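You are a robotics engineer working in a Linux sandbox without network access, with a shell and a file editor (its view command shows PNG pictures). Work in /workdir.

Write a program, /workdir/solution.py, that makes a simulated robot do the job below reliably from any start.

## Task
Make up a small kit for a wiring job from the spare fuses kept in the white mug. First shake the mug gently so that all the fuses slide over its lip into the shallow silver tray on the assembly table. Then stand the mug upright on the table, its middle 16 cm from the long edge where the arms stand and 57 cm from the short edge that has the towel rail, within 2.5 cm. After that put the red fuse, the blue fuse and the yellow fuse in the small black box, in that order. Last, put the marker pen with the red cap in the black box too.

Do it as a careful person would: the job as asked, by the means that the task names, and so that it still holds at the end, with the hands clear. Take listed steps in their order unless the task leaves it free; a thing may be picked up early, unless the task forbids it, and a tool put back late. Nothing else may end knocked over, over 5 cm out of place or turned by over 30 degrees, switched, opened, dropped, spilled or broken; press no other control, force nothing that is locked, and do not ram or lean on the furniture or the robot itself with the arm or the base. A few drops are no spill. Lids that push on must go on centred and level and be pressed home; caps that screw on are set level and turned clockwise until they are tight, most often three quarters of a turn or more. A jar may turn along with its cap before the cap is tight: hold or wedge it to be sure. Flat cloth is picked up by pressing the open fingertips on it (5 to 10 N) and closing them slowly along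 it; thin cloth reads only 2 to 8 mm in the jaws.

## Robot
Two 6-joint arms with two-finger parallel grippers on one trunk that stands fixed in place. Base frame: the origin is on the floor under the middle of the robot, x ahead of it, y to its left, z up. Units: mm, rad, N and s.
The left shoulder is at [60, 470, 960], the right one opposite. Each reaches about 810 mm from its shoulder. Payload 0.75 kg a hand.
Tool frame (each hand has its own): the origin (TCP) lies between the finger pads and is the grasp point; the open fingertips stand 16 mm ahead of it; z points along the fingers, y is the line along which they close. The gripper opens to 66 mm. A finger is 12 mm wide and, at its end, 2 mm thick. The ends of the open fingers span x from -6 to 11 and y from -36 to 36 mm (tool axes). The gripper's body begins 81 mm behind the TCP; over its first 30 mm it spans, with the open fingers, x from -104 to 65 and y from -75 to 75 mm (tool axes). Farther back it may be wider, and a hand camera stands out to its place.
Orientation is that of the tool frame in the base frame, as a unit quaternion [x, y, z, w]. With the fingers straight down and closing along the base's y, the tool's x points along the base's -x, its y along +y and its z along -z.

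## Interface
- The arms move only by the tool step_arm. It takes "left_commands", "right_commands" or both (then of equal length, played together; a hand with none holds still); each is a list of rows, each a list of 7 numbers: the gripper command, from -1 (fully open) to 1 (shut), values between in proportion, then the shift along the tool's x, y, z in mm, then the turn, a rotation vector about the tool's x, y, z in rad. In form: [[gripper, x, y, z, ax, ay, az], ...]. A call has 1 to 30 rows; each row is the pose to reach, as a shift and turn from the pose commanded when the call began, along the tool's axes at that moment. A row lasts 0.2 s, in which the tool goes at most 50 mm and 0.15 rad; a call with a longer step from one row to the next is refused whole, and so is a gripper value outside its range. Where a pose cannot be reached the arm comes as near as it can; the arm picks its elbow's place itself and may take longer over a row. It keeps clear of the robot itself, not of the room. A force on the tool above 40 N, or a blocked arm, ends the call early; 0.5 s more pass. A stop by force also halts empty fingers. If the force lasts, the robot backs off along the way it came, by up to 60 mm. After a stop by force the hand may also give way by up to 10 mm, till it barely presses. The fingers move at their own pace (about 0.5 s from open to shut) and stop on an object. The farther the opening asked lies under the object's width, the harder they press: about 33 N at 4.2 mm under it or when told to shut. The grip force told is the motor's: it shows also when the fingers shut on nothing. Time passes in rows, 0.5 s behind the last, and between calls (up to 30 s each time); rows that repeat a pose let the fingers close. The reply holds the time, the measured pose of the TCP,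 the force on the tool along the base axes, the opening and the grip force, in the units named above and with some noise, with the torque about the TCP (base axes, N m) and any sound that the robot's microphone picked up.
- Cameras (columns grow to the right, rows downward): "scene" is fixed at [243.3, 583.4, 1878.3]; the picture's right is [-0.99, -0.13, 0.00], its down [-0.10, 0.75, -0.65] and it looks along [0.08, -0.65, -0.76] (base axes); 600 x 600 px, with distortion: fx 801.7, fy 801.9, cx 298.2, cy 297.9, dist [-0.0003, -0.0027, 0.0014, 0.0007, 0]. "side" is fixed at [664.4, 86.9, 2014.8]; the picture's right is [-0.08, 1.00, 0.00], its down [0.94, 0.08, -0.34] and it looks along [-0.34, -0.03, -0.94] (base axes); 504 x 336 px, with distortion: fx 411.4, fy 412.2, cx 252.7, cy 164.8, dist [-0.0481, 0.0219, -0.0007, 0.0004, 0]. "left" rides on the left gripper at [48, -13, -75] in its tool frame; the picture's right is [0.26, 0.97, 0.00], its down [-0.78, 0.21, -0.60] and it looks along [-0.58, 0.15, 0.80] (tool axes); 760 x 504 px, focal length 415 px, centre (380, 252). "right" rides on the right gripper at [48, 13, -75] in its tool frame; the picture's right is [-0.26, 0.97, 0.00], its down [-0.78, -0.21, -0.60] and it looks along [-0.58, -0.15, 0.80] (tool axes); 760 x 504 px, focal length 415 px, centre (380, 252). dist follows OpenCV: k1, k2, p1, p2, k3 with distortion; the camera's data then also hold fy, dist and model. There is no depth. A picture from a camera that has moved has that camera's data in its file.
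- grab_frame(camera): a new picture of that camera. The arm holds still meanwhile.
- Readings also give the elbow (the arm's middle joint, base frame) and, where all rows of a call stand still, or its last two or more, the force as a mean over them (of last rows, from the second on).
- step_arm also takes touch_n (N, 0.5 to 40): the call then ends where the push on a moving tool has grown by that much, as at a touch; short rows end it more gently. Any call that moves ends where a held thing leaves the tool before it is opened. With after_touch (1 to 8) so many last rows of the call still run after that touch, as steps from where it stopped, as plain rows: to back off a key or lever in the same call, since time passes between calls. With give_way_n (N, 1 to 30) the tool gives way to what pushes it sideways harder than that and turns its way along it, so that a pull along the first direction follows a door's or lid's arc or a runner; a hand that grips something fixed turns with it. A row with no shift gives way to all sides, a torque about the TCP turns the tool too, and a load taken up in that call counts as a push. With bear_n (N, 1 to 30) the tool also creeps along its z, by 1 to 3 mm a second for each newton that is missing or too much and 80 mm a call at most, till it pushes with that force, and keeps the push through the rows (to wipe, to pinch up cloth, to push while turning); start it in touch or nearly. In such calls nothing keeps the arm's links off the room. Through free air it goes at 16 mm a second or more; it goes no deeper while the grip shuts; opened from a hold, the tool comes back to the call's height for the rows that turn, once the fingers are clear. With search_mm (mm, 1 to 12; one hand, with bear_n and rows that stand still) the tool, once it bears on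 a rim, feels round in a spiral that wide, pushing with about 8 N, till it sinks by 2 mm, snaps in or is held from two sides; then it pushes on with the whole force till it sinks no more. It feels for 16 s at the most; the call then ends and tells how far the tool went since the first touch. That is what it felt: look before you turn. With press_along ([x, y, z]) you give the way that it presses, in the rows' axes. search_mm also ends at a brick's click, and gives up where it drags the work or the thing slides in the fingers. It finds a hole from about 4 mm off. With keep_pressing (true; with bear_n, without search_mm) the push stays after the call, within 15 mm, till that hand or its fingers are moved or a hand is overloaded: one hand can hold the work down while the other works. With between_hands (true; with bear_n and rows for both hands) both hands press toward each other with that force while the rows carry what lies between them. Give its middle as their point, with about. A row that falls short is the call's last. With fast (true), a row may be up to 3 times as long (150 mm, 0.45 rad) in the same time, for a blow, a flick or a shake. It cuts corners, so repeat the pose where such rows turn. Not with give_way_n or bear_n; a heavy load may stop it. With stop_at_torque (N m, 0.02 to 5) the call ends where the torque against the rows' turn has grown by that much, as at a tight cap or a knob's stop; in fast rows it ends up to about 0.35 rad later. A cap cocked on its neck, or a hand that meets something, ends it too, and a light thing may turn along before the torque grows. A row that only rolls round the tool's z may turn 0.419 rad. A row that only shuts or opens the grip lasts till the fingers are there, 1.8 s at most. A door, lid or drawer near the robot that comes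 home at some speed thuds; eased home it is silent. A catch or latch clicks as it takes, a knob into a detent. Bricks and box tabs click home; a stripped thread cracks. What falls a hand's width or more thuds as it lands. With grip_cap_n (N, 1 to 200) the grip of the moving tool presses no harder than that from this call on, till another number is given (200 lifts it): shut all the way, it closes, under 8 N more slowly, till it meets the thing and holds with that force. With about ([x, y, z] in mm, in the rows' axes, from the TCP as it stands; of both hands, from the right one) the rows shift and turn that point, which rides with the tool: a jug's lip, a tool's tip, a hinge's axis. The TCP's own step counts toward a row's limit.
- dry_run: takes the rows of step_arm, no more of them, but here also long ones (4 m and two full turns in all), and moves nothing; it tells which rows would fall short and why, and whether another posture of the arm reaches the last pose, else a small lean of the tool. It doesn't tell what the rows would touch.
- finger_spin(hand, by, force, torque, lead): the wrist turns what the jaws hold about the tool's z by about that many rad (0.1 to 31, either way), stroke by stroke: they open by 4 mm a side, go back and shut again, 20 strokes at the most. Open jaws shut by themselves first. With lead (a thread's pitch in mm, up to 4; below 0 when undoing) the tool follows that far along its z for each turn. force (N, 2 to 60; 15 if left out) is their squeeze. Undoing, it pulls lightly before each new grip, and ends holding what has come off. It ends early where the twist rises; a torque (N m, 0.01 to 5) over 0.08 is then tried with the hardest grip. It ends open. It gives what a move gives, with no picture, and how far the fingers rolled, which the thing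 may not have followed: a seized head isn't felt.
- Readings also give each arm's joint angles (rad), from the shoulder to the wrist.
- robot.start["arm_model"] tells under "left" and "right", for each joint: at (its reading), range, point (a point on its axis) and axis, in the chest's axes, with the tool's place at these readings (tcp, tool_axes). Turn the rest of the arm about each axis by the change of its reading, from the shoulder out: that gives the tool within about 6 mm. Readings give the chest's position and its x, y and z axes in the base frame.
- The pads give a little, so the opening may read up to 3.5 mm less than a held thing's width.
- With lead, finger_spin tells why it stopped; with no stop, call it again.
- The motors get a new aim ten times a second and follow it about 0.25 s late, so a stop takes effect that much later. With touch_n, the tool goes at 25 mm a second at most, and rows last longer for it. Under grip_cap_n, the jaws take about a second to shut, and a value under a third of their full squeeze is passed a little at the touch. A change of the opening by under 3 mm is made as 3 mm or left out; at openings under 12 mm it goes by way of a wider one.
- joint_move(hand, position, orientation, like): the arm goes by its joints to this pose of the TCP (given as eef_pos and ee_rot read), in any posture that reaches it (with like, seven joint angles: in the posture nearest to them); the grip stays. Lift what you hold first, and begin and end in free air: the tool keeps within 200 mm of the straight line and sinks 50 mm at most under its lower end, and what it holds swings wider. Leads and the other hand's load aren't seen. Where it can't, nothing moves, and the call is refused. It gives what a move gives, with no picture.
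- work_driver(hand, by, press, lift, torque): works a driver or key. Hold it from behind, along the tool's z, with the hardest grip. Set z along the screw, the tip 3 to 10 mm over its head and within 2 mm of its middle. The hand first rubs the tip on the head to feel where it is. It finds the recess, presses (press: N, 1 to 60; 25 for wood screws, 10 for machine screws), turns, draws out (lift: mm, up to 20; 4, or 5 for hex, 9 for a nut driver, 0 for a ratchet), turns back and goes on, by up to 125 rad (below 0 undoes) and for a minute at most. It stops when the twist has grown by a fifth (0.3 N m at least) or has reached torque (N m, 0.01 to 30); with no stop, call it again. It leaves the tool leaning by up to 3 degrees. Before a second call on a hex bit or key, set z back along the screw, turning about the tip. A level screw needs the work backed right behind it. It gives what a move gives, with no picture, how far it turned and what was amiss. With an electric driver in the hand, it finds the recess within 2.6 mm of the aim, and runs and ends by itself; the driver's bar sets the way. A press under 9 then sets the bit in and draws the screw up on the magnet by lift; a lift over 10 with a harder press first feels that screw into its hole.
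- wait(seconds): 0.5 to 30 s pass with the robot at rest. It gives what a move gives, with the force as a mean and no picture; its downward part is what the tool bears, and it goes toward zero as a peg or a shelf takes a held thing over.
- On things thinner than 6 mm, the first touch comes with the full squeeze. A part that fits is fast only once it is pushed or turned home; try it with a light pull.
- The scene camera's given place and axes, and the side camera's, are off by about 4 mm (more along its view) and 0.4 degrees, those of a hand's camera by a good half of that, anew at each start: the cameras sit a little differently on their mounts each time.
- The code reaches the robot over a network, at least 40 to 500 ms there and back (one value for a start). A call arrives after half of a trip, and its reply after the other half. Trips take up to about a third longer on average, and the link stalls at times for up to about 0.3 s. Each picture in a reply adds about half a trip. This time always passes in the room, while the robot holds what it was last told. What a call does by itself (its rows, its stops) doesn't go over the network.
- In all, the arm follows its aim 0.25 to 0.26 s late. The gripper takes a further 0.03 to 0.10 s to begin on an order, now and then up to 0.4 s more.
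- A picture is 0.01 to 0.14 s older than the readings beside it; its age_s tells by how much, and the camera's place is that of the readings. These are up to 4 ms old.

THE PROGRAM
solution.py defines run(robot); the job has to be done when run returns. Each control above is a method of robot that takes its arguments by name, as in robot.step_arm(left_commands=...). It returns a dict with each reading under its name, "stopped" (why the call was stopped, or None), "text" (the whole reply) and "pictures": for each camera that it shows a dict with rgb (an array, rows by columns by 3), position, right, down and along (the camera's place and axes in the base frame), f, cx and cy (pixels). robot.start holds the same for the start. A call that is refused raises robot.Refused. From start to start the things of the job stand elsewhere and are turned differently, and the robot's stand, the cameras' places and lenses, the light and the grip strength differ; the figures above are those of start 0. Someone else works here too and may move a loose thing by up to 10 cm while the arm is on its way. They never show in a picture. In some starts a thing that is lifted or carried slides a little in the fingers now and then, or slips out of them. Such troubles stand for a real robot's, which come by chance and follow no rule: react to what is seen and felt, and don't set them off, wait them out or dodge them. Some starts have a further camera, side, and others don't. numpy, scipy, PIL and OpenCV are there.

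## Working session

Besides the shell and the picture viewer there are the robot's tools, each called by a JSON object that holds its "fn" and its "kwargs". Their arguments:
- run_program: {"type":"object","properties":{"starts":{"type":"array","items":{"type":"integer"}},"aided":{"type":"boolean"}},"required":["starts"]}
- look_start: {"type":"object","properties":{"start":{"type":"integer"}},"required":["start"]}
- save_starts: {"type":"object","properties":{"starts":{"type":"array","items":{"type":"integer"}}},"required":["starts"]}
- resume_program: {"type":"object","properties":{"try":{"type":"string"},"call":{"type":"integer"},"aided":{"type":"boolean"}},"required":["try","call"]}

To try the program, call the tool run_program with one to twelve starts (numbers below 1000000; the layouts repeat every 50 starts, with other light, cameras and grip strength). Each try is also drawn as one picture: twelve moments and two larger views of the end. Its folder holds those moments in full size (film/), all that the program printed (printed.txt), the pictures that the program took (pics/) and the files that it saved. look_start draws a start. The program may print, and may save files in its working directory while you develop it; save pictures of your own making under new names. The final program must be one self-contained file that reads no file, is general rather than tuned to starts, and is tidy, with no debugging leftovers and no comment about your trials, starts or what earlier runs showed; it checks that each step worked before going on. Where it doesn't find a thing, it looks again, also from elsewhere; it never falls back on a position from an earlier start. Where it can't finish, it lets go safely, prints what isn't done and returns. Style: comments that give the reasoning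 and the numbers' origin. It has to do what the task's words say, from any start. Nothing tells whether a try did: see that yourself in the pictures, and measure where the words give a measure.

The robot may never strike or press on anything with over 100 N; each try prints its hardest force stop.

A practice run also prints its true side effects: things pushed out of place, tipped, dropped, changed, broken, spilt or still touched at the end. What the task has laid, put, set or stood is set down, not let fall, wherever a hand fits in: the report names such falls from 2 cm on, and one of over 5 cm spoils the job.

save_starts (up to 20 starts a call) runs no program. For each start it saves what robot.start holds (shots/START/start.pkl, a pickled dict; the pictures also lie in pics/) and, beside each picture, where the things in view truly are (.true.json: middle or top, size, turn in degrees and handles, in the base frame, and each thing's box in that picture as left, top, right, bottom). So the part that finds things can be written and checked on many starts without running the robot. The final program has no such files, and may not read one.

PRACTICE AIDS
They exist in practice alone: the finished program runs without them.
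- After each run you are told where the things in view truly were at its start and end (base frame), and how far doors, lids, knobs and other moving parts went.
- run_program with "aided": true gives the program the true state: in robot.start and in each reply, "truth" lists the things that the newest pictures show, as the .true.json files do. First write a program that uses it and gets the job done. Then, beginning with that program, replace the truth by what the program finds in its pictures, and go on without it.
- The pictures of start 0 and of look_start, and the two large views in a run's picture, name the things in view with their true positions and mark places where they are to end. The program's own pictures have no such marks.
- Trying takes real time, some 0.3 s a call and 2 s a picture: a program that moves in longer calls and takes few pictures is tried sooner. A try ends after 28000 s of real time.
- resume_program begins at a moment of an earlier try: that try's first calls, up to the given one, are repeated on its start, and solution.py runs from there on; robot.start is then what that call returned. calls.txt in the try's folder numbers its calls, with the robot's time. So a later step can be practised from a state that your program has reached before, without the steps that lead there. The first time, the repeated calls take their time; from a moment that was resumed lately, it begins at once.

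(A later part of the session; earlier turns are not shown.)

```bash
cd /workdir && cat src/30_model.py src/40_arm.py src/50_plans.py
```

```text
# ------------------------------------------------------------- what the hand must keep clear of


def walls(size):
    """The four walls of a tray, thickened outward so that no finger slips through unnoticed."""
    outs = [flat(quarter * np.pi / 2) for quarter in range(4)]
    return [Solid(out * (size / 2 - WALL + 4) + size / 2 * UP, np.where(abs(out) > 0.5, 4, size / 2), 5, 10)
            for out in outs]


SIZES = {"tray": TRAY_SIZE, "box": BOX_SIZE}
PARTS = {
    **{name: [Solid(0 * UP, FUSE_BODY / 2 - 0.5, 3, 5), Solid((0, 16, 0), (11.5, BLADE / 2, 3.5), 3, 5)]
       for name in FUSES},
    "tray": walls(TRAY_SIZE),
    "box": walls(BOX_SIZE),
    "mug": [Solid(UP * MUG_HEIGHT / 2, UP * MUG_HEIGHT / 2, 18, 30, MUG_RADIUS), Solid((58, 0, 48), (19, 7, 37), 18, 30)],
    "pen": [Solid(0 * UP, PEN_SIZE / 2, 8, 8)],
    # The table, a little sunk since fingertips may touch it, and the other tools and parts, which
    # stand from 290 mm behind its edge on and are up to 150 mm tall.
    "edge": [Solid((0, 0, -110), (2000, 2000, 100), 5, 20), Solid((590, 0, 50), (300, 2000, 100), 10, 4)],
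}


def pose_of(name, fit):
    """The pose that a fit stands for. The round pen's roll about its own axis means nothing."""
    if name == "pen":
        along = fit.axes[:, 0]
        return fit.place, rot(heading_of(along) * UP) @ rot([0, -np.arcsin(along[2]), 0])
    return fit.place, fit.axes if name in FUSES else rot(fit.heading * UP)


def apparent_pose(tcp, fit):
    """A standing thing's pose with the lean that the hand's tilt error lends it."""
    return tcp + rot(fit.tilt) @ (fit.place - tcp), fit.axes


def fit_of(place, axes):
    tilt = np.cross(UP, axes[:, 2])
    tilt *= np.arctan2(length(tilt), axes[2, 2]) / (length(tilt) + 1e-9)
    return Fit(place, heading_of(rot(-tilt) @ axes[:, 0]), tilt)


def room_in(name, fit):
    """The space over the floor of the tray or the box, 100 mm high."""
    return Solid(fit.place + (FLOOR + 50) * UP, np.r_[SIZES[name][:2] / 2 - WALL, 50], axes=rot(fit.heading * UP))


def hide_walls(view, name, fit):
    """Covers those walls of the tray or the box that stand between the camera and its floor."""
    size = SIZES[name]
    for quarter in range(4):
        out, along = flat(quarter * np.pi / 2), flat((quarter + 1) * np.pi / 2)
        corners = grid(abs(out) @ size / 2 - [0, WALL], np.array([-1, 1]) * (abs(along) @ size / 2), (0, size[2]))
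        frame = rot(fit.heading * UP) @ np.c_[out, along, UP]
        if (view.eye - fit.place) @ frame[:, 0] > corners[:, 0].min():
            view.cover(fit.place + corners @ frame.T, 3)


def hand_points(opening):
    """Points on the fingers, their rail, the housing on its back and the wrist (tool frame)."""
    return np.vstack([finger_corners(opening, (0, 5, 10, 16, 23, 31, 42, 58, 72)).reshape(-1, 3),
                      grid((-30, 33), (-75, -38, 0, 38, 75), (-72, -105)), grid((-104, -70), (-25, 25), (-88, -130)),
                      grid((-35, 35), (-35, 35), (-150, -200))])


def hand_solids(place, axes):
    """A hand as something for the other one to keep well away from."""
    return [Solid(place + axes @ middle, half, 45, 30, 0, axes)
            for middle, half in (((0, 0, -28), (25, 50, 44)), ((-20, 0, -140), (85, 75, 68)))]


def solids_of(name, place, axes):
    return [part._replace(middle=place + axes @ part.middle, axes=axes) for part in PARTS[name]]


def crowding(solids, points, places, axes, room=0.0):
    """Cost of having these points at each pose; `room` widens all margins."""
    points = np.float32(places[:, None] + points @ np.swapaxes(axes, -1, -2))
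    cost = np.zeros(len(places))
    for solid in solids:
        cost += solid.weight * np.maximum(1 - gap(solid, points).min(axis=1) / (solid.margin + room), 0) ** 2
    return cost


# ---------------------------------------------------------------------------------- the arms

UPPER_ARM, FOREARM, HAND = 305.9, 300.0, 200.0    # shoulder to elbow to wrist to TCP, from arm_model
OPEN = 66.0


class Setback(Exception):
    """A step went wrong in a way that another go may mend."""


def strain(joints):
    """Cost of postures. The hard limits lie a little inside the joints' ranges, clear of the straight
    wrist, and clear of the straight elbow, where friction reads as a large force."""
    _, shoulder, elbow, roll, wrist, spin = np.moveaxis(joints, -1, 0)
    cost = 0
    for angle, easy, hard in ((elbow, 0.9, 0.5), (elbow, 2.2, 2.6), (shoulder, -0.4, -0.8), (shoulder, 1.15, 1.3),
                              (abs(roll), 1.6, 2.7), (wrist, 0.6, 0.3), (wrist, 2.0, 2.16), (abs(spin), 2.2, 2.95)):
        share = np.maximum((angle - easy) / (hard - easy), 0)
        cost = cost + 3 * np.minimum(share, 1) ** 2 + 100 * (share > 1) * share
    return cost


def lead(joints, sense):
    """How far each joint's aim has to be ahead of it to drive it in this sense, as measured by moving
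    the joints to and fro. The shoulder's friction and its sag both grow with the wrist's reach."""
    reach = UPPER_ARM * np.sin(joints[1]) + FOREARM * np.sin(joints[1] + joints[2])
    return (sense * [2, 0.038 * reach, 7, 3, 3, 2] - [0, 0.08 * reach, 0, 0, 0, 0]) / 1000


class Arm:
    """One arm with its gripper and camera."""

    def __init__(self, robot, side):
        self.robot, self.side = robot, side
        self.shoulder = np.add(robot.start["chest position"], [60, 470 if side == "left" else -470, 0])
        self.read(robot.start)
        self.aim, self.opening, self.force = self.at, OPEN, 200
        self.way_out = None                  # what `withdraw` needs while the fingers are among things
        self.stopped = False                 # whether the last move ended early
        self.sense = np.zeros(6)             # in which each joint was last driven
        self.held, self.grip = None, None    # the name of what is held and its pose in the tool frame
        picture = robot.start["pictures"][side]
        self.eye = self.axes.T @ (picture["position"] - self.place)
        self.eye_axes = np.array([picture["right"], picture["down"], picture["along"]]) @ self.axes
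        self.housing = self.eye + grid((-8, 0, 8), (-8, 8), (-1, -9, -17)) @ self.eye_axes    # of the camera
        self.mount_errors = []
        self.tilt = 0 * UP                   # by which the hand's readings last made standing things lean

    def read(self, reply):
        self.place = np.array(reply[self.side + "_eef_pos"], float)
        self.axes = Rotation.from_quat(reply[self.side + "_ee_rot"]).as_matrix()
        self.width, self.elbow = reply[self.side + "_width"], np.array(reply[self.side + "_elbow"], float)
        self.at = self.joints(self.place, self.axes)

    def joints(self, places, axes):
        """Waist, shoulder, elbow, forearm roll, wrist pitch and tool roll for poses, elbow up."""
        wrist = places - HAND * axes[..., 2] - self.shoulder
        cosine = (length(wrist) ** 2 - UPPER_ARM ** 2 - FOREARM ** 2) / (2 * UPPER_ARM * FOREARM)
        waist, elbow = heading_of(wrist), np.arccos(np.clip(cosine, -1, 1))
        shoulder = (np.arctan2(length(wrist[..., :2]), wrist[..., 2])
                    - np.arctan2(FOREARM * np.sin(elbow), UPPER_ARM + FOREARM * np.cos(elbow)))
        rest = np.swapaxes(tool_axes(waist, shoulder + elbow - np.pi / 2), -1, -2) @ axes
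        return np.stack([waist, shoulder, elbow, heading_of(rest[..., 2]), np.arccos(np.clip(rest[..., 2, 2], -1, 1)),
                         np.arctan2(rest[..., 2, 1], -rest[..., 2, 0])], axis=-1)

    def poses(self, joints):
        waist, shoulder, elbow, roll, wrist, spin = np.moveaxis(joints, -1, 0)
        upper, fore = (tool_axes(waist, angle - np.pi / 2) for angle in (shoulder, shoulder + elbow))
        axes = fore @ tool_axes(roll, wrist - np.pi / 2) @ rot(np.multiply.outer(spin, UP))
        return self.shoulder + UPPER_ARM * upper[..., 2] + FOREARM * fore[..., 2] + HAND * axes[..., 2], axes

    def load_points(self):
        return self.grip[0] + outline(self.held) @ self.grip[1].T if self.held else np.zeros((0, 3))

    def points(self, opening):
        """The hand with its camera and what it holds (tool frame)."""
        return np.vstack([hand_points(opening), self.housing, self.load_points()])

    def hide_in(self, view):
        """Covers the forearm, the hand and what it holds in another camera's view."""
        hand, link = self.points(self.width), 28 * grid((-1, 1), (-1, 1), (-1, 1))
        for part in (hand[hand[:, 2] > -60], hand[hand[:, 2] < -50]):
            view.cover(self.place + part @ self.axes.T, 8)
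        view.cover(np.vstack([self.elbow + link, self.place - HAND * self.axes[:, 2] + link]), 8)

    def load_pose(self):
        return self.place + self.axes @ self.grip[0], self.axes @ self.grip[1]

    def take_on(self, name, place, axes):
        """Notes that the thing at this pose now moves with the hand."""
        self.held, self.grip = name, ((place - self.place) @ self.axes, self.axes.T @ axes)

    def holding_at(self, places, axes):
        """Tool poses that bring the held thing to these poses."""
        axes = axes @ self.grip[1].T
        return places - turned(axes, self.grip[0]), axes

    def send(self, aims, wobble=0 * UP, **options):
        """Plays these joint aims as rows, every other one shifted by `wobble` either way."""
        for first in range(0, len(aims), 30):
            part = aims[first:first + 30]
            (origin, frame), (places, axes) = self.poses(self.aim), self.poses(part)
            places[:-1] += np.outer((-1) ** np.arange(len(part) - 1), wobble)
            rows = np.c_[np.full(len(part), 1 - 2 * self.opening / OPEN), (places - origin) @ frame, rotvec(frame.T @ axes)]
            reply = self.robot.step_arm(**{self.side + "_commands": rows.tolist()}, **options)
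            self.read(reply)
            self.aim = part[-1]
            # A stop leaves the aim where the arm is; so does a row that falls short, without a word.
            if reply["stopped"] or length(self.place - places[-1]) > 55:
                self.aim, self.sense, self.stopped = self.at, np.zeros(6), True
                raise Setback(f"the {self.side} arm was stopped: {reply['stopped'] or 'out of reach'}")

    def trail(self):
        """The soft joints trail their aims; this is the part of it that `lead` doesn't explain."""
        return self.aim - self.at - lead(self.at, self.sense)

    def follow(self, path, pace, trail=None, **options):
        """Runs through joint angles at `pace` mm a row; slower where the elbow is nearly straight.
        The aims allow for the present trail, unless another is given."""
        aims, wanted, trail = [self.aim], self.at, self.trail() if trail is None else trail
        for joints in path:
            moves = abs(joints - wanted) > 0.002    # about 1 mm at the tool
            wanted, self.sense = np.where(moves, joints, wanted), np.where(moves, np.sign(joints - wanted), self.sense)
            aims.append(wanted + lead(wanted, self.sense) + trail)
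        places, axes = self.poses(np.array(aims))
        shifts, turns = length(np.diff(places, axis=0)), length(rotvec(np.swapaxes(axes[:-1], 1, 2) @ axes[1:]))
        stretches = abs(np.diff(1 / np.maximum(np.array(aims)[:, 2], 0.2)))
        rows = np.r_[0, np.cumsum(np.max([shifts / pace, turns / min(pace / 120, 0.13), stretches / 0.09], axis=0) + 1e-6)]
        steps = np.linspace(0, rows[-1], int(rows[-1]) + 2)[1:]
        self.send(np.array([[np.interp(step, rows, column) for column in np.transpose(aims)]
                            for step in [*steps, steps[-1]]]), **options)

    def line(self, place, axes, pace=12.0, **options):
        """Goes straight to a pose, as far as that can be reached."""
        turn = rotvec(self.axes.T @ axes)
        shares = np.linspace(0, 1, int(max(length(place - self.place) / 3, length(turn) / 0.03)) + 2)[1:, None]
        path = self.joints(self.place + shares * (place - self.place), self.axes @ rot(shares * turn))
        if path[:, 2].min() < min(0.3, self.at[2] - 0.05):
            raise Setback(f"the {self.side} arm can't reach that far")
        self.follow(path, pace, **options)

    def press(self, place, axes, back=UP):
        """Advances to a pose from the direction `back` until something is in the way, eases off
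        there, and returns how far short it stayed.

        The force reading is mostly friction, so a touch is told by the tool staying behind. The arm
        gives by 1 to 2 N a mm, and stages of 7 mm keep a touch light.
        """
        distance, free = (self.place - place) @ back, self.trail()
        for left in np.linspace(distance, 0, int(abs(distance) / 7) + 2)[1:]:
            self.line(place + left * back, axes, 4)
            behind = (self.place - place) @ back - left
            if behind > 3.5 and not self.nudge(-back):
                break
            if behind < 1.5:
                free = self.trail()
        short = (self.place - place) @ back
        if behind > 1.5:
            self.line(self.place + 1.5 * back, self.axes, 4, trail=free)
        return short

    def nudge(self, way):
        """Moves the aim on twice by 2.5 mm, and tells whether the tool followed."""
        start = self.place
        for _ in range(2):
            self.line(self.place + 2.5 * way, self.axes, 4)
            if (self.place - start) @ way > 1.2:
                return True
        return False

    def withdraw(self):
        """Goes back out the way it came in, the first part of it straight up."""
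        if self.way_out:
            (place, axes, rise), self.way_out = self.way_out, None
            if min(rise, place[2] - self.place[2]) > 10:
                self.line(self.place + min(rise, place[2] - self.place[2]) * UP, self.axes, 6)
            self.line(place, axes, 8)

    def fold(self):
        """Bends a nearly straight arm. Friction reads as the largest force where shoulder and elbow
        turn against each other, so they take turns: up by the one, then in by the other."""
        self.way_out, upright = None, self.axes
        for turns in ((-0.2, -0.005), (0.005, 0.25)):
            place, axes = self.poses(self.at + [0, *turns, 0, 0, 0])
            self.follow([self.joints(place + HAND * (upright - axes)[:, 2], upright)], 8)

    def set_opening(self, opening, force=200, rows=4):
        self.opening, self.force = min(opening, OPEN), force
        self.send(np.tile(self.aim, (rows, 1)), grip_cap_n=force)

    def look(self):
        """A new view from the hand's camera. The open fingers in it show how the camera is mounted."""
        picture = self.robot.grab_frame(camera=self.side)["pictures"][self.side]
        if self.width > 40 and not self.held and len(self.mount_errors) < 4:
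            self.mount_errors.append(mount_error(picture, self.place, self.axes, self.width))
        error = max(self.mount_errors, key=lambda found: found[1], default=[0 * UP])[0]
        return View({**picture, "position": picture["position"] - self.axes @ error}, (self.place, self.axes, self.width))


# ---------------------------------------------------------------------------------- planning

# A pose of the tool, and how it is reached: along the tool's own axis, which keeps the goal in the
# camera's view, and straight down for the last `rise` mm.
Plan = namedtuple("Plan", "cost place axes opening rise")
RISE = 20.0

# Ways to hold loose things: the line to close along, the middle of the hold, its width and its cost.
HOLDS = {**dict.fromkeys(FUSES, [((1, 0, 0), (0, 0, 0), 29, 0), ((0, 1, 0), (0, BLADE / 2, 0), 32, 0.7),
                                 ((0, 0, 1), (0, 0, 0), 16, 0)]),    # 8 mm thick, and it may lean
         "pen": [((0, 1, 0), (0, 0, 0), 18, 0)]}
PAD = np.array([3.2, 0.0, 12.0])              # the middle of the last 8 mm of the pads (tool frame)


def way_back(axes, rise, distance):
    """The shift from a planned pose to where the tool is this far before it."""
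    up = np.interp(distance, (0, rise, 5 * rise), (0, rise, 0))
    return up * UP - (distance - up) * axes[..., 2]


class Planner:
    """Chooses poses and paths for an arm among these solids. After a setback, `variety` adds random
    costs, so that the next go differs from the last."""

    def __init__(self, arm, solids, variety=0.0):
        self.arm, self.solids, self.variety = arm, solids, variety

    def cheapest(self, places, axes, cost, opening, rise=RISE, stops=(0, 8, 20, 45, 80), room=0.0):
        """The best of these poses, counting the worst that is met at the stops on the way to them."""
        points, stops = self.arm.points(opening), [places + way_back(axes, rise, stop) for stop in stops]
        cost = cost + self.variety * RANDOM.random(len(places))
        cost = cost + np.max([strain(self.arm.joints(stop, axes)) for stop in stops], axis=0)
        best = Plan(np.inf, *[None] * 4)
        for few in np.array_split(np.argsort(cost), len(cost) // 300 + 1):
            if cost[few[0]] >= best.cost:
                break
            total = cost[few] + np.max([crowding(self.solids, points, stop[few], axes[few], room) for stop in stops], axis=0)
            i = few[total.argmin()]
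            best = min(best, Plan(total.min(), places[i], axes[i], opening, rise), key=lambda plan: plan.cost)
        return best

    def path_cost(self, joints, room):
        """The cost of each path in [path, step, joint]."""
        steps = joints.reshape(-1, 6)
        cost = strain(steps) + crowding(self.solids, self.arm.points(self.arm.width), *self.arm.poses(steps), room)
        cost = cost.reshape(joints.shape[:2])
        return cost.max(axis=1) + 3 * cost.mean(axis=1)

    def route(self, place, axes):
        """A path in joint angles to a pose, lifted from the shoulder as far as things are in the way."""
        share, rises = np.linspace(0, 1, 25)[:, None], np.array([0, 0.07, 0.15, 0.25, 0.4])
        path = self.arm.at + share ** 2 * (3 - 2 * share) * (self.arm.joints(place, axes) - self.arm.at)
        paths = path + np.multiply.outer(rises, np.sin(np.pi * share) * [0, -1, 0, 0, 0, 0])
        return paths[np.argmin(self.path_cost(paths, 15) + 4 * rises), 1:]

    def viewpoint(self, target, distance, slant):
        """A pose that shows the target over the fingertips, seen at about `slant` from the vertical."""
        ray = np.array([0, -0.2, 0.98]) @ self.arm.eye_axes
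        turn, pitch, spin = grid(range(-90, 91, 15), range(30, 121, 6), range(-90, 91, 30)).T * DEGREE
        axes = tool_axes(heading_of(target - self.arm.shoulder) + turn, pitch) @ rot(np.outer(spin, UP))
        eyes = target - distance * axes @ ray
        cost = ((np.arccos(-(axes @ ray)[:, 2]) - slant) / 0.25) ** 2 + turn ** 2 + spin ** 2
        return self.cheapest(eyes - axes @ self.arm.eye, axes, cost, OPEN, stops=[0], room=25)

    def grasp(self, name, fit):
        """Fingertips astride a fuse or the pen, as deep as its underside. A leaning tool reaches
        farther; tight jaws, a skew or a hold off the middle get past walls and neighbours."""
        (centre, frame), plans = pose_of(name, fit), []
        bottom = (centre + outline(name) @ frame.T)[:, 2].min()
        for line_of_hold, middle, width, price in HOLDS[name]:
            closing, middle = frame @ line_of_hold, centre + frame @ middle
            slope = np.arcsin(closing[2])
            if abs(slope) > 50 * DEGREE:
                continue
            flip, skew, lean, slide, follow = grid((-90, 90), range(-14, 15, 7), range(-60, 61, 10), (-5, 0, 5),
                                                   (0, 1) if abs(slope) > 0.1 else [0]).T
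            heading = heading_of(closing) + (flip + skew) * DEGREE
            axes = (rot(np.outer(follow * slope, flat(heading_of(closing) - np.pi / 2)))
                    @ tool_axes(heading, (90 - lean) * DEGREE))
            places = middle + slide[:, None] * flat(heading) - axes @ PAD
            tips = (axes[:, 2] @ finger_corners(width, [0]).reshape(-1, 3).T).min(axis=1)
            places[:, 2] = max(bottom, middle[2] - abs(closing[2]) * width / 2 - 8) - tips
            cost = price + (skew / 12) ** 2 + (lean / 35) ** 2 + (slide / 7) ** 2 + ((1 - follow) * slope / 0.25) ** 2
            plans += [self.cheapest(places, axes, cost + tight, width + 2 * clearance) for clearance, tight in ((8, 0), (4, 1))]
        return min(plans, key=lambda plan: plan.cost)

    def fingertip(self, fit, shift):
        """Shut fingertips on top of a fuse, once it lies flat, where they can draw it along by `shift`."""
        turn, lean, x, y = grid(range(-90, 91, 15), range(0, 61, 5), (-7, 0, 7), (-5, 0, 5)).T
        axes = tool_axes(heading_of(fit.place - self.arm.shoulder) + turn * DEGREE, (90 - lean) * DEGREE)
        tips = fit.place + np.c_[x, y, 0 * x] @ fit.axes.T
        tips[:, 2] = fit.place[2] + (outline("red fuse") @ fit.axes[2]).min() + FUSE_BODY[2]
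        places = tips - axes @ (7, 0, 16)
        cost = (lean / 35) ** 2 + (x / 10) ** 2 + (y / 7) ** 2
        cost += crowding(self.solids, self.arm.points(0), places + shift, axes) + strain(self.arm.joints(places + shift + RISE * UP, axes))
        return self.cheapest(places, axes, cost, 0, room=3)

    def drop(self, name, fit, toward):
        """A pose that lays what is held on the floor of the tray or the box, rather near `toward`."""
        arm, floor = self.arm, fit.place + FLOOR * UP
        if arm.held == "pen":    # longer than the box: 42 degrees leave it 5 mm to each wall
            turn, dip = grid((-138, -42, 42, 138), range(-12, 13, 4)).T
            places, axes = arm.holding_at(floor, rot(np.outer(fit.heading + turn * DEGREE, UP)) @ rot(np.outer(dip * DEGREE, [0, 1, 0])))
            cost, floor = (dip / 5) ** 2, floor + 12 * UP    # just clear of the fuses that lie flat
        else:
            x, y, turn, lean = grid(range(-36, 37, 9), range(-36, 37, 9), range(-105, 106, 15), range(0, 61, 15)).T
            axes = tool_axes(heading_of(floor - arm.shoulder) + turn * DEGREE, (90 - lean) * DEGREE)
            spots = floor + np.c_[x, y, 0 * x] @ rot(fit.heading * UP).T
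            places = spots - axes @ arm.grip[0]
            cost = 8 * (1 - (axes @ arm.grip[1])[:, 2, 2] ** 2) + length(spots - toward) / 40
            cost += 100 * (gap(room_in(name, fit), spots + 50 * UP) > -20)
        lowest = np.vstack([arm.load_points(), finger_corners(arm.width, [0]).reshape(-1, 3)])
        places[:, 2] = floor[2] - (axes[:, 2] @ lowest.T).min(axis=1)
        cost += 0.2 * length(arm.joints(places, axes) - arm.at)
        return self.cheapest(places, axes, cost, arm.width + 8, 200, room=0 if arm.held == "pen" else 7)

    def handle(self, mug):
        """One finger through the mug's handle and one outside it, so that the lip stays free and a
        mug that slides still hangs on a finger."""
        side, pitch = grid((-90, 90), (24, 30, 38, 46)).T * DEGREE
        axes = tool_axes(mug.heading + side, pitch)
        places = mug.place + 72 * flat(mug.heading) + 56 * UP - 2 * axes[..., 2]
        return self.cheapest(places, axes, (pitch / DEGREE - 30) ** 2 / 100, 28, rise=0)

    def pour(self, stance, tray):
        """The stances from which to shake the mug over the tray, coming from `stance`.

        The lip hangs 35 mm short of the tray's middle, since the fuses slide on by about as much,
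        and goes to and fro along the tray, so that they don't land in a heap.
        """
        way, spin = grid(stance[2] / DEGREE + np.arange(-120, 121, 10), range(-30, 31, 10)).T * DEGREE
        lips = tray.place - 35 * flat(way)
        stances = np.stack([np.c_[(lips + (-1) ** i * 14 * flat(tray.heading))[:, :2], way, spin, np.full(len(way), tilt)]
                            for i, tilt in enumerate(SHAKE_TILTS)], axis=1)
        path = np.concatenate([np.linspace(stance, stances[:, 0], 10, axis=1), stances[:, 1:]], axis=1)
        joints = self.arm.joints(*self.arm.holding_at(*mug_poses(path.reshape(-1, 5)))).reshape(len(way), -1, 6)
        cost = (self.path_cost(joints, 0) + 20 * (abs(np.diff(joints, axis=1)).max(axis=(1, 2)) > 0.8)
                + (spin / 0.4) ** 2 + 2 * np.sin(way - tray.heading) ** 2
                + 9 * ramp(joints[..., 2].min(axis=1), 1.2, 0.6) ** 2)    # the load adds to the friction
        return stances[cost.argmin()], cost.min()


# The mug's wall is level at 90 degrees, and by 130 even a fuse that doesn't hop slides down it.
SHAKE_TILTS = np.array([84, 98, 106, 114, 122, 130]) * DEGREE


def mug_poses(stances):
    """Poses of the mug for stances, which are rows of: x and y of the lip's lowest point, the heading
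    to pour along, the handle's turn from the top, and the tilt. The mug stays just over the tray's rim."""
    x, y, way, spin, tilt = np.transpose(stances)
    axes = tool_axes(way, tilt - np.pi / 2)
    height = TABLE + TRAY_SIZE[2] + 15 + MUG_HEIGHT * np.maximum(np.cos(tilt), 0) + 15 * ramp(tilt, 1.6, 1.2)
    return np.c_[x, y, height] - axes @ (MUG_RADIUS, 0, MUG_HEIGHT), axes @ rot(np.outer(np.pi + spin, UP))


def upright_stance(place, heading):
    return np.r_[(place - MUG_RADIUS * flat(heading))[:2], wrap(heading - np.pi), 0, 0]
```

```bash
cd /workdir && sed -n 1,250p src/60_job.py
```

```text
# ----------------------------------------------------------------------------------- the job

FROM_LONG_EDGE, FROM_SHORT_EDGE = 160.0, 570.0
FOUND = 0.64    # true fits have a quality of 0.7 and more, chance ones stay near 0.5
# How far a hand's camera stands from a thing to find it, and how slanted it looks. The mug shows its
# handle best from aside; into the tray and the box one looks as steeply as the arm can.
SIGHTS = {"mug": (260, 43 * DEGREE), "tray": (260, 10 * DEGREE), "box": (260, 0), "pen": (250, 20 * DEGREE)}


class Job:
    """The right hand fills the box; the mug goes to the hand that can pour it more easily.

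    Each step is written as one go that starts from whatever state it finds and returns True once it
    has seen its result; `persist` repeats it after a setback.
    """

    def __init__(self, robot):
        self.robot = robot
        self.left, self.right = self.arms = Arm(robot, "left"), Arm(robot, "right")
        self.things = {}           # the latest fit of everything that has been seen
        self.setbacks = 0          # within the present step
        self.tried = []            # the ways in which that step has gone at a fuse
        self.mug_spot = None       # where the mug belongs, as the fixed camera sees it
        self.mug_goal = None       # the pose to set it down in, as the hand that holds it sees it
        self.stances = []          # those that it has gone through, to go back the same way

    def persist(self, step, goes=30):
        self.setbacks, self.tried, troubled = 0, [], False
        for _ in range(goes):
            try:
                if troubled:
                    self.recover()
                troubled = False
                if step():
                    return True
            except (Setback, self.robot.Refused) as trouble:
                print("Setback:", trouble)
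                self.setbacks, troubled = self.setbacks + 1, True
        return False

    def recover(self):
        """Takes stock of what each hand still holds, and gets it out from among things."""
        for arm in self.arms:
            arm.set_opening(arm.opening, arm.force)
            if arm.held and arm.width < 3:
                place, axes = arm.load_pose()
                self.things[arm.held] = Fit(np.r_[place[:2], self.things[arm.held].place[2]], heading_of(axes[:, 0]))
                arm.held = None
            if not arm.held and arm.opening == 0 and arm.width >= 3:
                arm.set_opening(arm.width + 10)
            stopped, arm.stopped = arm.stopped, False
            if stopped and arm.at[2] < 0.8:
                arm.fold()
            arm.withdraw()

    # Moving about

    def planner(self, arm, without=()):
        other = self.left if arm is self.right else self.right
        solids = hand_solids(other.place, other.axes)
        for name, fit in self.things.items():
            if name in PARTS and name not in (*without, arm.held, other.held):
                solids += solids_of(name, *pose_of(name, fit))
        return Planner(arm, solids, min(self.setbacks, 4))

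    def travel(self, arm, place, axes):
        if length(place - arm.place) > 15 or length(rotvec(arm.axes.T @ axes)) > 0.1:
            arm.follow(self.planner(arm).route(place, axes), 20 if arm.held else 35)

    def park(self, *arms):
        """In front of its shoulder and well over the table, a hand hides nothing from the fixed cameras."""
        for arm in arms:
            self.travel(arm, np.r_[300, arm.shoulder[1], TABLE + 240], tool_axes(0, np.pi / 2))

    def steer(self, arm, name, plan, stations):
        """Closes in on a planned pose at a thing, and returns that pose as corrected at each station."""
        place, axes = plan.place, rot(arm.tilt) @ plan.axes if name in LOOSE else plan.axes
        self.travel(arm, place + way_back(axes, plan.rise, stations[0] + 15), axes)
        if not arm.held:
            arm.set_opening(plan.opening)
        for station, doubt in zip(stations, (1, 0.4)):
            arm.way_out = place + way_back(axes, plan.rise, stations[0]), axes, plan.rise
            arm.line(place + way_back(axes, plan.rise, station), axes, 8)
            view, last = arm.look(), self.things[name]
            if arm.held == "pen":
                load = place + axes @ arm.grip[0], axes @ arm.grip[1]
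                self.check_grip(arm, view)
                place, axes = arm.holding_at(*load)
            fit = refine(self.masked(view, name, arm.tilt), name, last, 9 * doubt, 6 * DEGREE * doubt,
                         lift=1 + 4 * doubt, tilt=(5 if name in FUSES else 2.5) * DEGREE * doubt)
            if fit.seen < 0.2 and doubt < 1:    # the fingers hide it by now
                break
            if fit.quality < FOUND or fit.seen < 0.2 or length(fit.place - last.place) > 30:
                raise Setback(f"the {name} isn't where it was")
            turn = rot(rotvec(pose_of(name, fit)[1] @ pose_of(name, last)[1].T) * UP)
            place, axes, self.things[name] = fit.place + turn @ (place - last.place), turn @ axes, fit
        return place, axes

    # Finding things

    def masked(self, view, name, tilt):
        """The view with all that may hide this thing covered. What is loose doesn't show the camera's
        tilt error, so the known `tilt` is taken out for it."""
        for arm in self.arms:
            if arm.held:
                view.cover(arm.place + arm.load_points() @ arm.axes.T)
        if name in LOOSE:
            view.level(tilt)
            for container in SIZES:
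                hide_walls(view, container, self.things[container])
        if name in FUSES:
            view.paint_over(FUSES[name], self.things[name].place)
        return view

    def view_from(self, arm, target, distance, slant):
        plan = self.planner(arm).viewpoint(target, distance, slant)
        self.travel(arm, plan.place, plan.axes)
        if not arm.held and arm.opening < OPEN:
            arm.set_opening(OPEN)
        return arm.look()

    def fixed_view(self, camera):
        return View(self.robot.grab_frame(camera=camera)["pictures"][camera])

    def fixed_views(self):
        self.park(*self.arms)
        return (self.fixed_view(camera) for camera in ("scene", "side") if camera in self.robot.start["pictures"])

    def sweep(self):
        """Views of the table's near strip from the hands, one after the other."""
        for arm, y in ((self.right, -350), (self.right, -150), (self.right, 50), (self.left, 250)):
            self.park(*(other for other in self.arms if other is not arm))
            yield self.view_from(arm, np.array([self.things["edge"].place[0] + 130, y, TABLE]), 380, 25 * DEGREE)

    def pick_out(self, view, name, around, spans, tilt=0 * UP):
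        """Notes where a thing is within these spans in x and y, and tells whether it was there at all."""
        headings = np.arange(0, 180 if name in SIZES else 360, 20 if name == "mug" else 10) * DEGREE
        tries = grid(*(np.arange(*span, 8) for span in spans), [TABLE + 9 * (name == "pen")], headings) + [*around[:2], 0, 0]
        pixels = self.masked(view, name, tilt).pixels(tries[:, :3])
        tries = tries[((pixels > 0) & (pixels < view.open.shape[::-1])).all(axis=1)]
        if len(tries):
            fit = search(view, name, tries[:, :3], tries[:, 3])
            if fit.quality > FOUND and fit.seen > 0.3:
                self.things[name] = fit
                return True
        return False

    def survey(self, *names):
        """Finds things anywhere on the near half of the table."""
        for view in chain(self.fixed_views(), self.sweep()):
            names = [name for name in names if not self.pick_out(view, name, self.things["edge"].place, ((0, 400), (-640, 500)))]
            if not names:
                return
        raise Setback(f"can't find the {names[0]}")

    def locate(self, arm, name):
        """Finds a thing with a hand's camera, and returns a view that has it in the middle. Someone may
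        have moved it by 10 cm since it was last seen."""
        for _ in range(3):
            last = self.things[name]
            view = self.view_from(arm, last.place, *SIGHTS[name])
            if not self.pick_out(view, name, last.place, [(-128, 129)] * 2, arm.tilt):
                self.survey(name)
            elif length(self.things[name].place - last.place) < 40:
                arm.tilt = arm.tilt if name in LOOSE else self.things[name].tilt
                return view
        raise Setback(f"can't get a good look at the {name}")

    def fuses_in(self, container):
        """The names of the fuses that show in the tray or the box; their fits are noted."""
        view, names = self.locate(self.right, container), []
        view.level(self.right.tilt)
        hide_walls(view, container, self.things[container])
        for name in FUSES:
            fuse = find_fuse(view, name, room_in(container, self.things[container]))
            if fuse and fuse.quality > FOUND:
                self.things[name] = fuse
                names.append(name)
        return names

    def check_grip(self, arm, view):
        """Measures how the mug or the pen sits in the fingers: it droops, and it may slide."""
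        name, (place, axes) = arm.held, arm.load_pose()
        guess = fit_of(place, axes)
        if name == "mug":
            guess = guess._replace(place=arm.place + rot(-guess.tilt) @ (place - arm.place))
        fit = refine(view, name, guess, 5, 4 * DEGREE, 4, 12 * DEGREE)
        if fit.quality > 0.5 and (name == "mug" or length(np.cross(fit.place - place, axes[:, 0])) < 10):
            arm.take_on(name, *(pose_of(name, fit) if name == "pen" else apparent_pose(arm.place, fit)))

    def get_bearings(self):
        """Finds the table's two edges and the things on it."""
        self.things["edge"] = edge = max(map(find_long_edge, self.fixed_views()), key=lambda fit: fit.quality)
        self.survey("mug", "tray", "box", "pen")
        # No fixed camera shows the corner with the towel rail well; it lies somewhat left of the left
        # shoulder. It is found from above, and measured from so near that the hand's errors hardly count.
        place = edge.place + self.left.shoulder[1] * flat(edge.heading + np.pi / 2)
        self.travel(self.left, place + (-25, (90, 190, 10)[self.setbacks % 3], 240), tool_axes(5 * DEGREE, np.pi / 2))
        tries = grid(range(-40, 41, 5), range(-20, 441, 5), [0], np.arange(-6, 7, 2) * DEGREE) + [*place, edge.heading]
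        far = search(self.left.look(), "corner", tries[:, :3], tries[:, 3], tilt=1.5 * DEGREE)
        if far.quality < FOUND or abs((far.place - edge.place) @ flat(edge.heading)) > 30:    # as the rail's corner is
            raise Setback("can't find the table's corner")
        guess = Fit(np.r_[far.place[:2], TABLE], edge.heading)
        self.travel(self.left, guess.place + (0, -30, 70), tool_axes(45 * DEGREE, np.pi / 2))
        near = refine(self.left.look(), "corner", guess, turn=3 * DEGREE)
        corner, mug = near if near.quality > FOUND and length(near.place - guess.place) < 25 else far, self.things["mug"]
        out, along = flat(edge.heading), flat(edge.heading + np.pi / 2)
        off = ((FROM_LONG_EDGE - (mug.place - edge.place) @ out) * out
               + ((corner.place - mug.place) @ along - FROM_SHORT_EDGE) * along)
        # The cameras' errors alone come to as much as 15 mm, so less is no sign of the mug being off.
        self.mug_spot = mug.place + off * ramp(length(off), 15, 25)
        return True

    # The mug

    def mug_shift(self):
        """How far the mug has to move. Its handle doesn't show from afar when it is in front of the
        mug, so the heading that was last known stands."""
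        heading = self.things["mug"].heading
        self.survey("mug", "tray")
        mug = self.things["mug"] = self.things["mug"]._replace(heading=heading)
        # With its handle, the mug's middle lies 19 mm off its axis; this aim suits both. Part of the
        # 25 mm allowed may be spent on keeping clear of the tray.
        aim, offsets = self.mug_spot - 7 * flat(heading), grid(range(-12, 13, 3), range(-12, 13, 3), [0])
        cost = crowding(solids_of("tray", *pose_of("tray", self.things["tray"])), outline("mug"), aim + offsets, np.eye(3), room=12)
        return aim + offsets[np.argmin(cost + (length(offsets) / 8) ** 2)] - mug.place

    def mug_cost(self, arm, shift, to_pour):
        """How hard it would be for this arm to take the mug, to pour if asked, and to set it down."""
        mug, twin = self.things["mug"], copy(arm)
        planner = Planner(twin, self.planner(arm, ["mug"]).solids)
        plan = planner.handle(mug)
        twin.place, twin.axes, twin.width = plan.place, plan.axes, 10
        twin.take_on("mug", *pose_of("mug", mug))
        cost = plan.cost + planner.path_cost(twin.joints(plan.place + shift, plan.axes)[None, None], 0)[0] / 4
        return cost + (planner.pour(upright_stance(mug.place + shift, mug.heading), self.things["tray"])[1] if to_pour else 0)

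    def take_mug(self, shift, to_pour=False):
        """Lifts the mug by its handle and holds it over its place, `shift` away. Returns the arm."""
        arm, stood = min(self.arms, key=lambda arm: self.mug_cost(arm, shift, to_pour)), self.things["mug"].place
        self.locate(arm, "mug")
        plan = self.planner(arm, ["mug"]).handle(self.things["mug"])
        place, axes = self.steer(arm, "mug", plan, (80, 40))
        mug = self.things["mug"]
        if length(mug.place - stood) > 30:
            raise Setback("the mug has been moved")
        if arm.press(place, axes, -axes[:, 2]) > 10:
            raise Setback("a finger didn't get through the handle")
```

```bash
cd /workdir && sed -n 251,480p src/60_job.py
```

```text
        arm.set_opening(0)
        if not 5 < arm.width < 18:    # the handle is 9 to 12 mm thick
            raise Setback("the fingers missed the handle")
        seen, leaning = apparent_pose(arm.place, mug)
        arm.take_on("mug", seen, leaning)
        self.mug_goal, self.stances = (seen + shift, leaning), [upright_stance(mug.place, mug.heading)]
        arm.way_out = None
        arm.line(arm.place + 60 * UP, axes, 6)
        self.check_grip(arm, arm.look())
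        self.swing_mug(arm, upright_stance(mug.place + shift, mug.heading), 12)
        del self.stances[0]
        return arm

    def swing_mug(self, arm, stance, pace, **options):
        stances = np.linspace(self.stances[-1], stance, 25)[1:]
        arm.follow(arm.joints(*arm.holding_at(*mug_poses(stances))), pace, **options)
        self.stances.append(stance)

    def set_mug_down(self, arm):
        """Swings the mug back by way of the stance that the shaking began from, and stands it up."""
        while len(self.stances) > 1:
            earlier = self.stances[:-1][:2]
            self.swing_mug(arm, earlier[-1], 12)
            self.stances = earlier
        self.check_grip(arm, arm.look())
        place, axes = arm.holding_at(*self.mug_goal)
        arm.line(place + 30 * UP, axes, 8)
        arm.way_out = place + 50 * UP, axes, 0
        if arm.press(place - 8 * UP, axes) > 27:
            self.mug_goal = self.mug_goal[0] + 8 * flat(heading_of(place - self.things["tray"].place)), self.mug_goal[1]
            raise Setback("something is in the mug's way")
        arm.set_opening(0, force=4, rows=6)    # a slack grip lets it settle on its foot
        self.things["mug"] = Fit(np.r_[arm.load_pose()[0][:2], TABLE], heading_of(self.mug_goal[1][:, 0]))
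        arm.held, arm.way_out = None, (arm.place - 80 * axes[:, 2], axes, 0)
        arm.set_opening(34)    # the inner finger is then halfway between the handle and the wall
        arm.withdraw()

    def tray_stays(self, arm, first):
        """Whether the tray's edges still show as in the first view, where the arm doesn't hide them."""
        view, first = self.fixed_view("scene"), copy(first)
        arm.hide_in(view)
        first.open = view.open
        (before, _), (now, _) = (one.quality(SHAPES["tray"], *pose_of("tray", self.things["tray"]), 1.5) for one in (first, view))
        return before - now < 0.22

    def pour(self):
        """Shakes the mug out over the tray, as long as that is seen to stay put, and sets it down."""
        for arm in self.arms:
            if arm.held:
                self.set_mug_down(arm)
        shift, first = self.mug_shift(), self.fixed_view("scene")
        arm = self.take_mug(shift, to_pour=True)
        stances, _ = self.planner(arm).pour(self.stances[-1], self.things["tray"])
        self.swing_mug(arm, stances[0], 12)
        for stance in stances[1:]:
            if self.tried.count("alarm") < 3 and not self.tray_stays(arm, first):    # three in a row are false
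                self.tried.append("alarm")
                raise Setback("the tray seems to have been moved")
            self.swing_mug(arm, stance, 4, wobble=6 * flat(stance[2]))
        self.set_mug_down(arm)
        self.park(self.left)
        # A fuse that still doesn't show after a second shaking isn't in the mug either.
        self.tried.append("shaken")
        return len(self.fuses_in("tray")) == len(FUSES) or self.tried.count("shaken") > 1

    def stand_mug(self):
        """Checks that the mug stands at its place, and stands it there if not."""
        for arm in self.arms:
            if arm.held:
                self.set_mug_down(arm)
        shift = self.mug_shift()
        if length(shift) > 12:
            self.take_mug(shift)
        return length(shift) <= 12

    # The box

    def take(self, arm, name, plan):
        """Lifts a fuse or the pen."""
        planned = pose_of(name, self.things[name])[1]
        place, axes = self.steer(arm, name, plan, (70, 30))
        if length(rotvec(pose_of(name, self.things[name])[1] @ planned.T)) > 15 * DEGREE:    # it lies otherwise than it seemed
            arm.withdraw()
            plan = self.planner(arm).grasp(name, self.things[name])
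            if plan.cost > 15:
                raise Setback(f"the {name} lies badly")
            place, axes = self.steer(arm, name, plan, (70, 30))
        if arm.press(place - 2 * UP, axes) > 9:
            raise Setback(f"a finger landed beside the {name} on something else")
        arm.set_opening(0, force=25 if name == "pen" else 15, rows=6)
        if not 5 < arm.width < plan.opening - 2:    # a wall reads less
            raise Setback(f"the fingers missed the {name}")
        arm.take_on(name, *pose_of(name, self.things[name]))
        arm.withdraw()
        if arm.width < 3:
            raise Setback(f"the {name} slipped out")

    def put(self, arm, container):
        """Lays what the hand holds on the floor of the tray or the box."""
        name = arm.held
        if self.setbacks and self.tried[-1:] == ["put"]:
            self.locate(arm, container)
        self.tried.append("put")
        fit = self.things[container]
        plan = self.planner(arm).drop(container, fit, self.right.shoulder if container == "tray" else fit.place)
        rim = SIZES[container][2] - FLOOR
        place, axes = self.steer(arm, container, plan, (rim + 40, rim + 14))
        # The pen may come to rest on a fuse that stands on edge, and a fuse on two flat ones.
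        if arm.press(place - 4 * UP, axes) > (32 if name == "pen" else 22):
            raise Setback(f"the {name} didn't get down into the {container}")
        self.things[name], arm.held = fit_of(*arm.load_pose()), None
        self.tried.append("let go")
        arm.set_opening(plan.opening)
        arm.withdraw()

    def draw_out(self, arm, name, plan, shift):
        """Draws a fuse away from the walls under the shut fingertips."""
        place, axes = self.steer(arm, name, plan._replace(opening=44), (70, 35))    # shut, they would hide it
        arm.set_opening(0)
        height = np.ptp(outline(name) @ self.things[name].axes[2])
        short, free = arm.press(place - FUSE_BODY[2] * UP, axes), arm.trail()
        if short > height + 9:
            raise Setback(f"the fingertips didn't get down to the {name}")
        if short > 3:    # on the tray's floor they would drag the tray along
            arm.line(arm.place - 7 * UP, axes, 4)    # that presses with some 7 N
        arm.line(arm.place + shift, axes, 4)
        arm.line(arm.place + 2 * UP, axes, 4, trail=free)
        arm.way_out = arm.place + way_back(axes, RISE, 70), axes, RISE
        arm.withdraw()

    def fetch_fuse(self, name):
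        """Takes this fuse; or, if it lies badly, does what makes it easiest to take next time."""
        lying = self.fuses_in("tray")
        if name not in lying:
            top = max(lying, key=lambda other: self.things[other].place[2], default=None)
            if top and self.things[top].place[2] > self.things["tray"].place[2] + FLOOR + FUSE_BODY[2]:
                name = top    # it may lie under that one
            else:
                self.find_lost(name)
        fit, ways = self.things[name], []
        for arm, detour in ((self.right, 0), (self.left, 6)):
            self.park(self.left)
            planner = self.planner(arm)
            plan = planner.grasp(name, fit)
            covered = [other for other in lying if 3 < (self.things[other].place - fit.place)[2]
                       and length((self.things[other].place - fit.place)[:2]) < 25]
            ways.append((plan.cost + detour + 10 * len(covered), "take", arm, name, plan))
            if name not in lying or (ways[0][0] < 6 and not self.tried):
                continue
            for other in set(lying) - {name}:
                if length(self.things[other].place - fit.place) < 60:
                    plan, after = planner.grasp(other, self.things[other]), self.planner(self.right, [other]).grasp(name, fit)
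                    ways.append((plan.cost + after.cost + detour + 4, "take", arm, other, plan))
            shift = 30 * flat(heading_of(self.things["tray"].place - fit.place))
            plan = self.planner(arm, [name]).fingertip(fit, shift)
            ways.append((plan.cost + detour + 9, "draw", arm, name, plan, shift))
        _, action, arm, *details = way = min(ways, key=lambda way: way[0] + 4 * self.tried.count(way[1:4]))
        self.tried.append(way[1:4])
        if arm is self.left:
            self.park(self.right)
        (self.take if action == "take" else self.draw_out)(arm, *details)

    def find_lost(self, name):
        """Looks for a fuse on the table: first where it was last known, then all along."""
        edge, last = self.things["edge"], self.things.get(name, self.things["tray"])
        strip = Solid(edge.place + 145 * flat(edge.heading) + 50 * UP, (145, 1000, 50), axes=edge.axes)
        for view in chain([self.view_from(self.right, last.place, 300, 20 * DEGREE)], self.sweep()):
            for other in ("pen", "box"):
                place, axes = pose_of(other, self.things[other])
                view.cover(place + outline(other) @ axes.T, 12)
            fit = find_fuse(view, name, strip)
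            if fit and fit.quality > FOUND:
                self.things[name] = fit
                return
        raise Setback(f"can't find the {name}")

    def box_up(self, name):
        """Puts a fuse or the pen in the box, or checks that it is there."""
        for arm in self.arms:
            if arm.held:
                self.put(arm, "box" if arm is self.right and arm.held == name else "tray")
                return False
        self.park(self.left)
        boxed = self.fuses_in("box")
        if name in FUSES:
            if name in boxed and (self.tried or self.setbacks):
                return True
            self.fetch_fuse(name)
            return False
        self.locate(self.right, name)
        box, (place, axes) = self.things["box"], pose_of(name, self.things[name])
        ends = place + np.outer((-1, 1), axes[:, 0]) * PEN_SIZE[0] / 2
        if gap(room_in("box", box), ends).max() < 6 and ends[:, 2].max() < box.place[2] + BOX_SIZE[2] + 2:    # on the rim: 9 more
            return True
        self.take(self.right, name, self.planner(self.right).grasp(name, self.things[name]))
        return False

    def clear_away(self):
        """Sets down whatever is still held, and takes both hands back."""
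        self.recover()
        for arm in self.arms:
            if arm.held == "mug":
                self.set_mug_down(arm)
            elif arm.held:
                arm.press(np.r_[arm.place[:2], TABLE], arm.axes)
                arm.held, arm.way_out = None, (arm.place + 80 * UP, arm.axes, 0)
                arm.set_opening(arm.width + 10)
                arm.withdraw()
        self.park(*self.arms)
        return True


def run(robot):
    job = Job(robot)
    steps = [("find the table's edges and the things", job.get_bearings),
             ("shake the fuses into the tray", job.pour),
             ("stand the mug at its place", job.stand_mug),
             *[(f"put the {name} in the box", partial(job.box_up, name)) for name in LOOSE],
             ("check that the mug still stands at its place", job.stand_mug)]
    while steps and job.persist(steps[0][1]):
        steps.pop(0)
    job.persist(job.clear_away, goes=3)
    print("Not done: " + "; ".join(what for what, _ in steps) if steps else "All done.")
```

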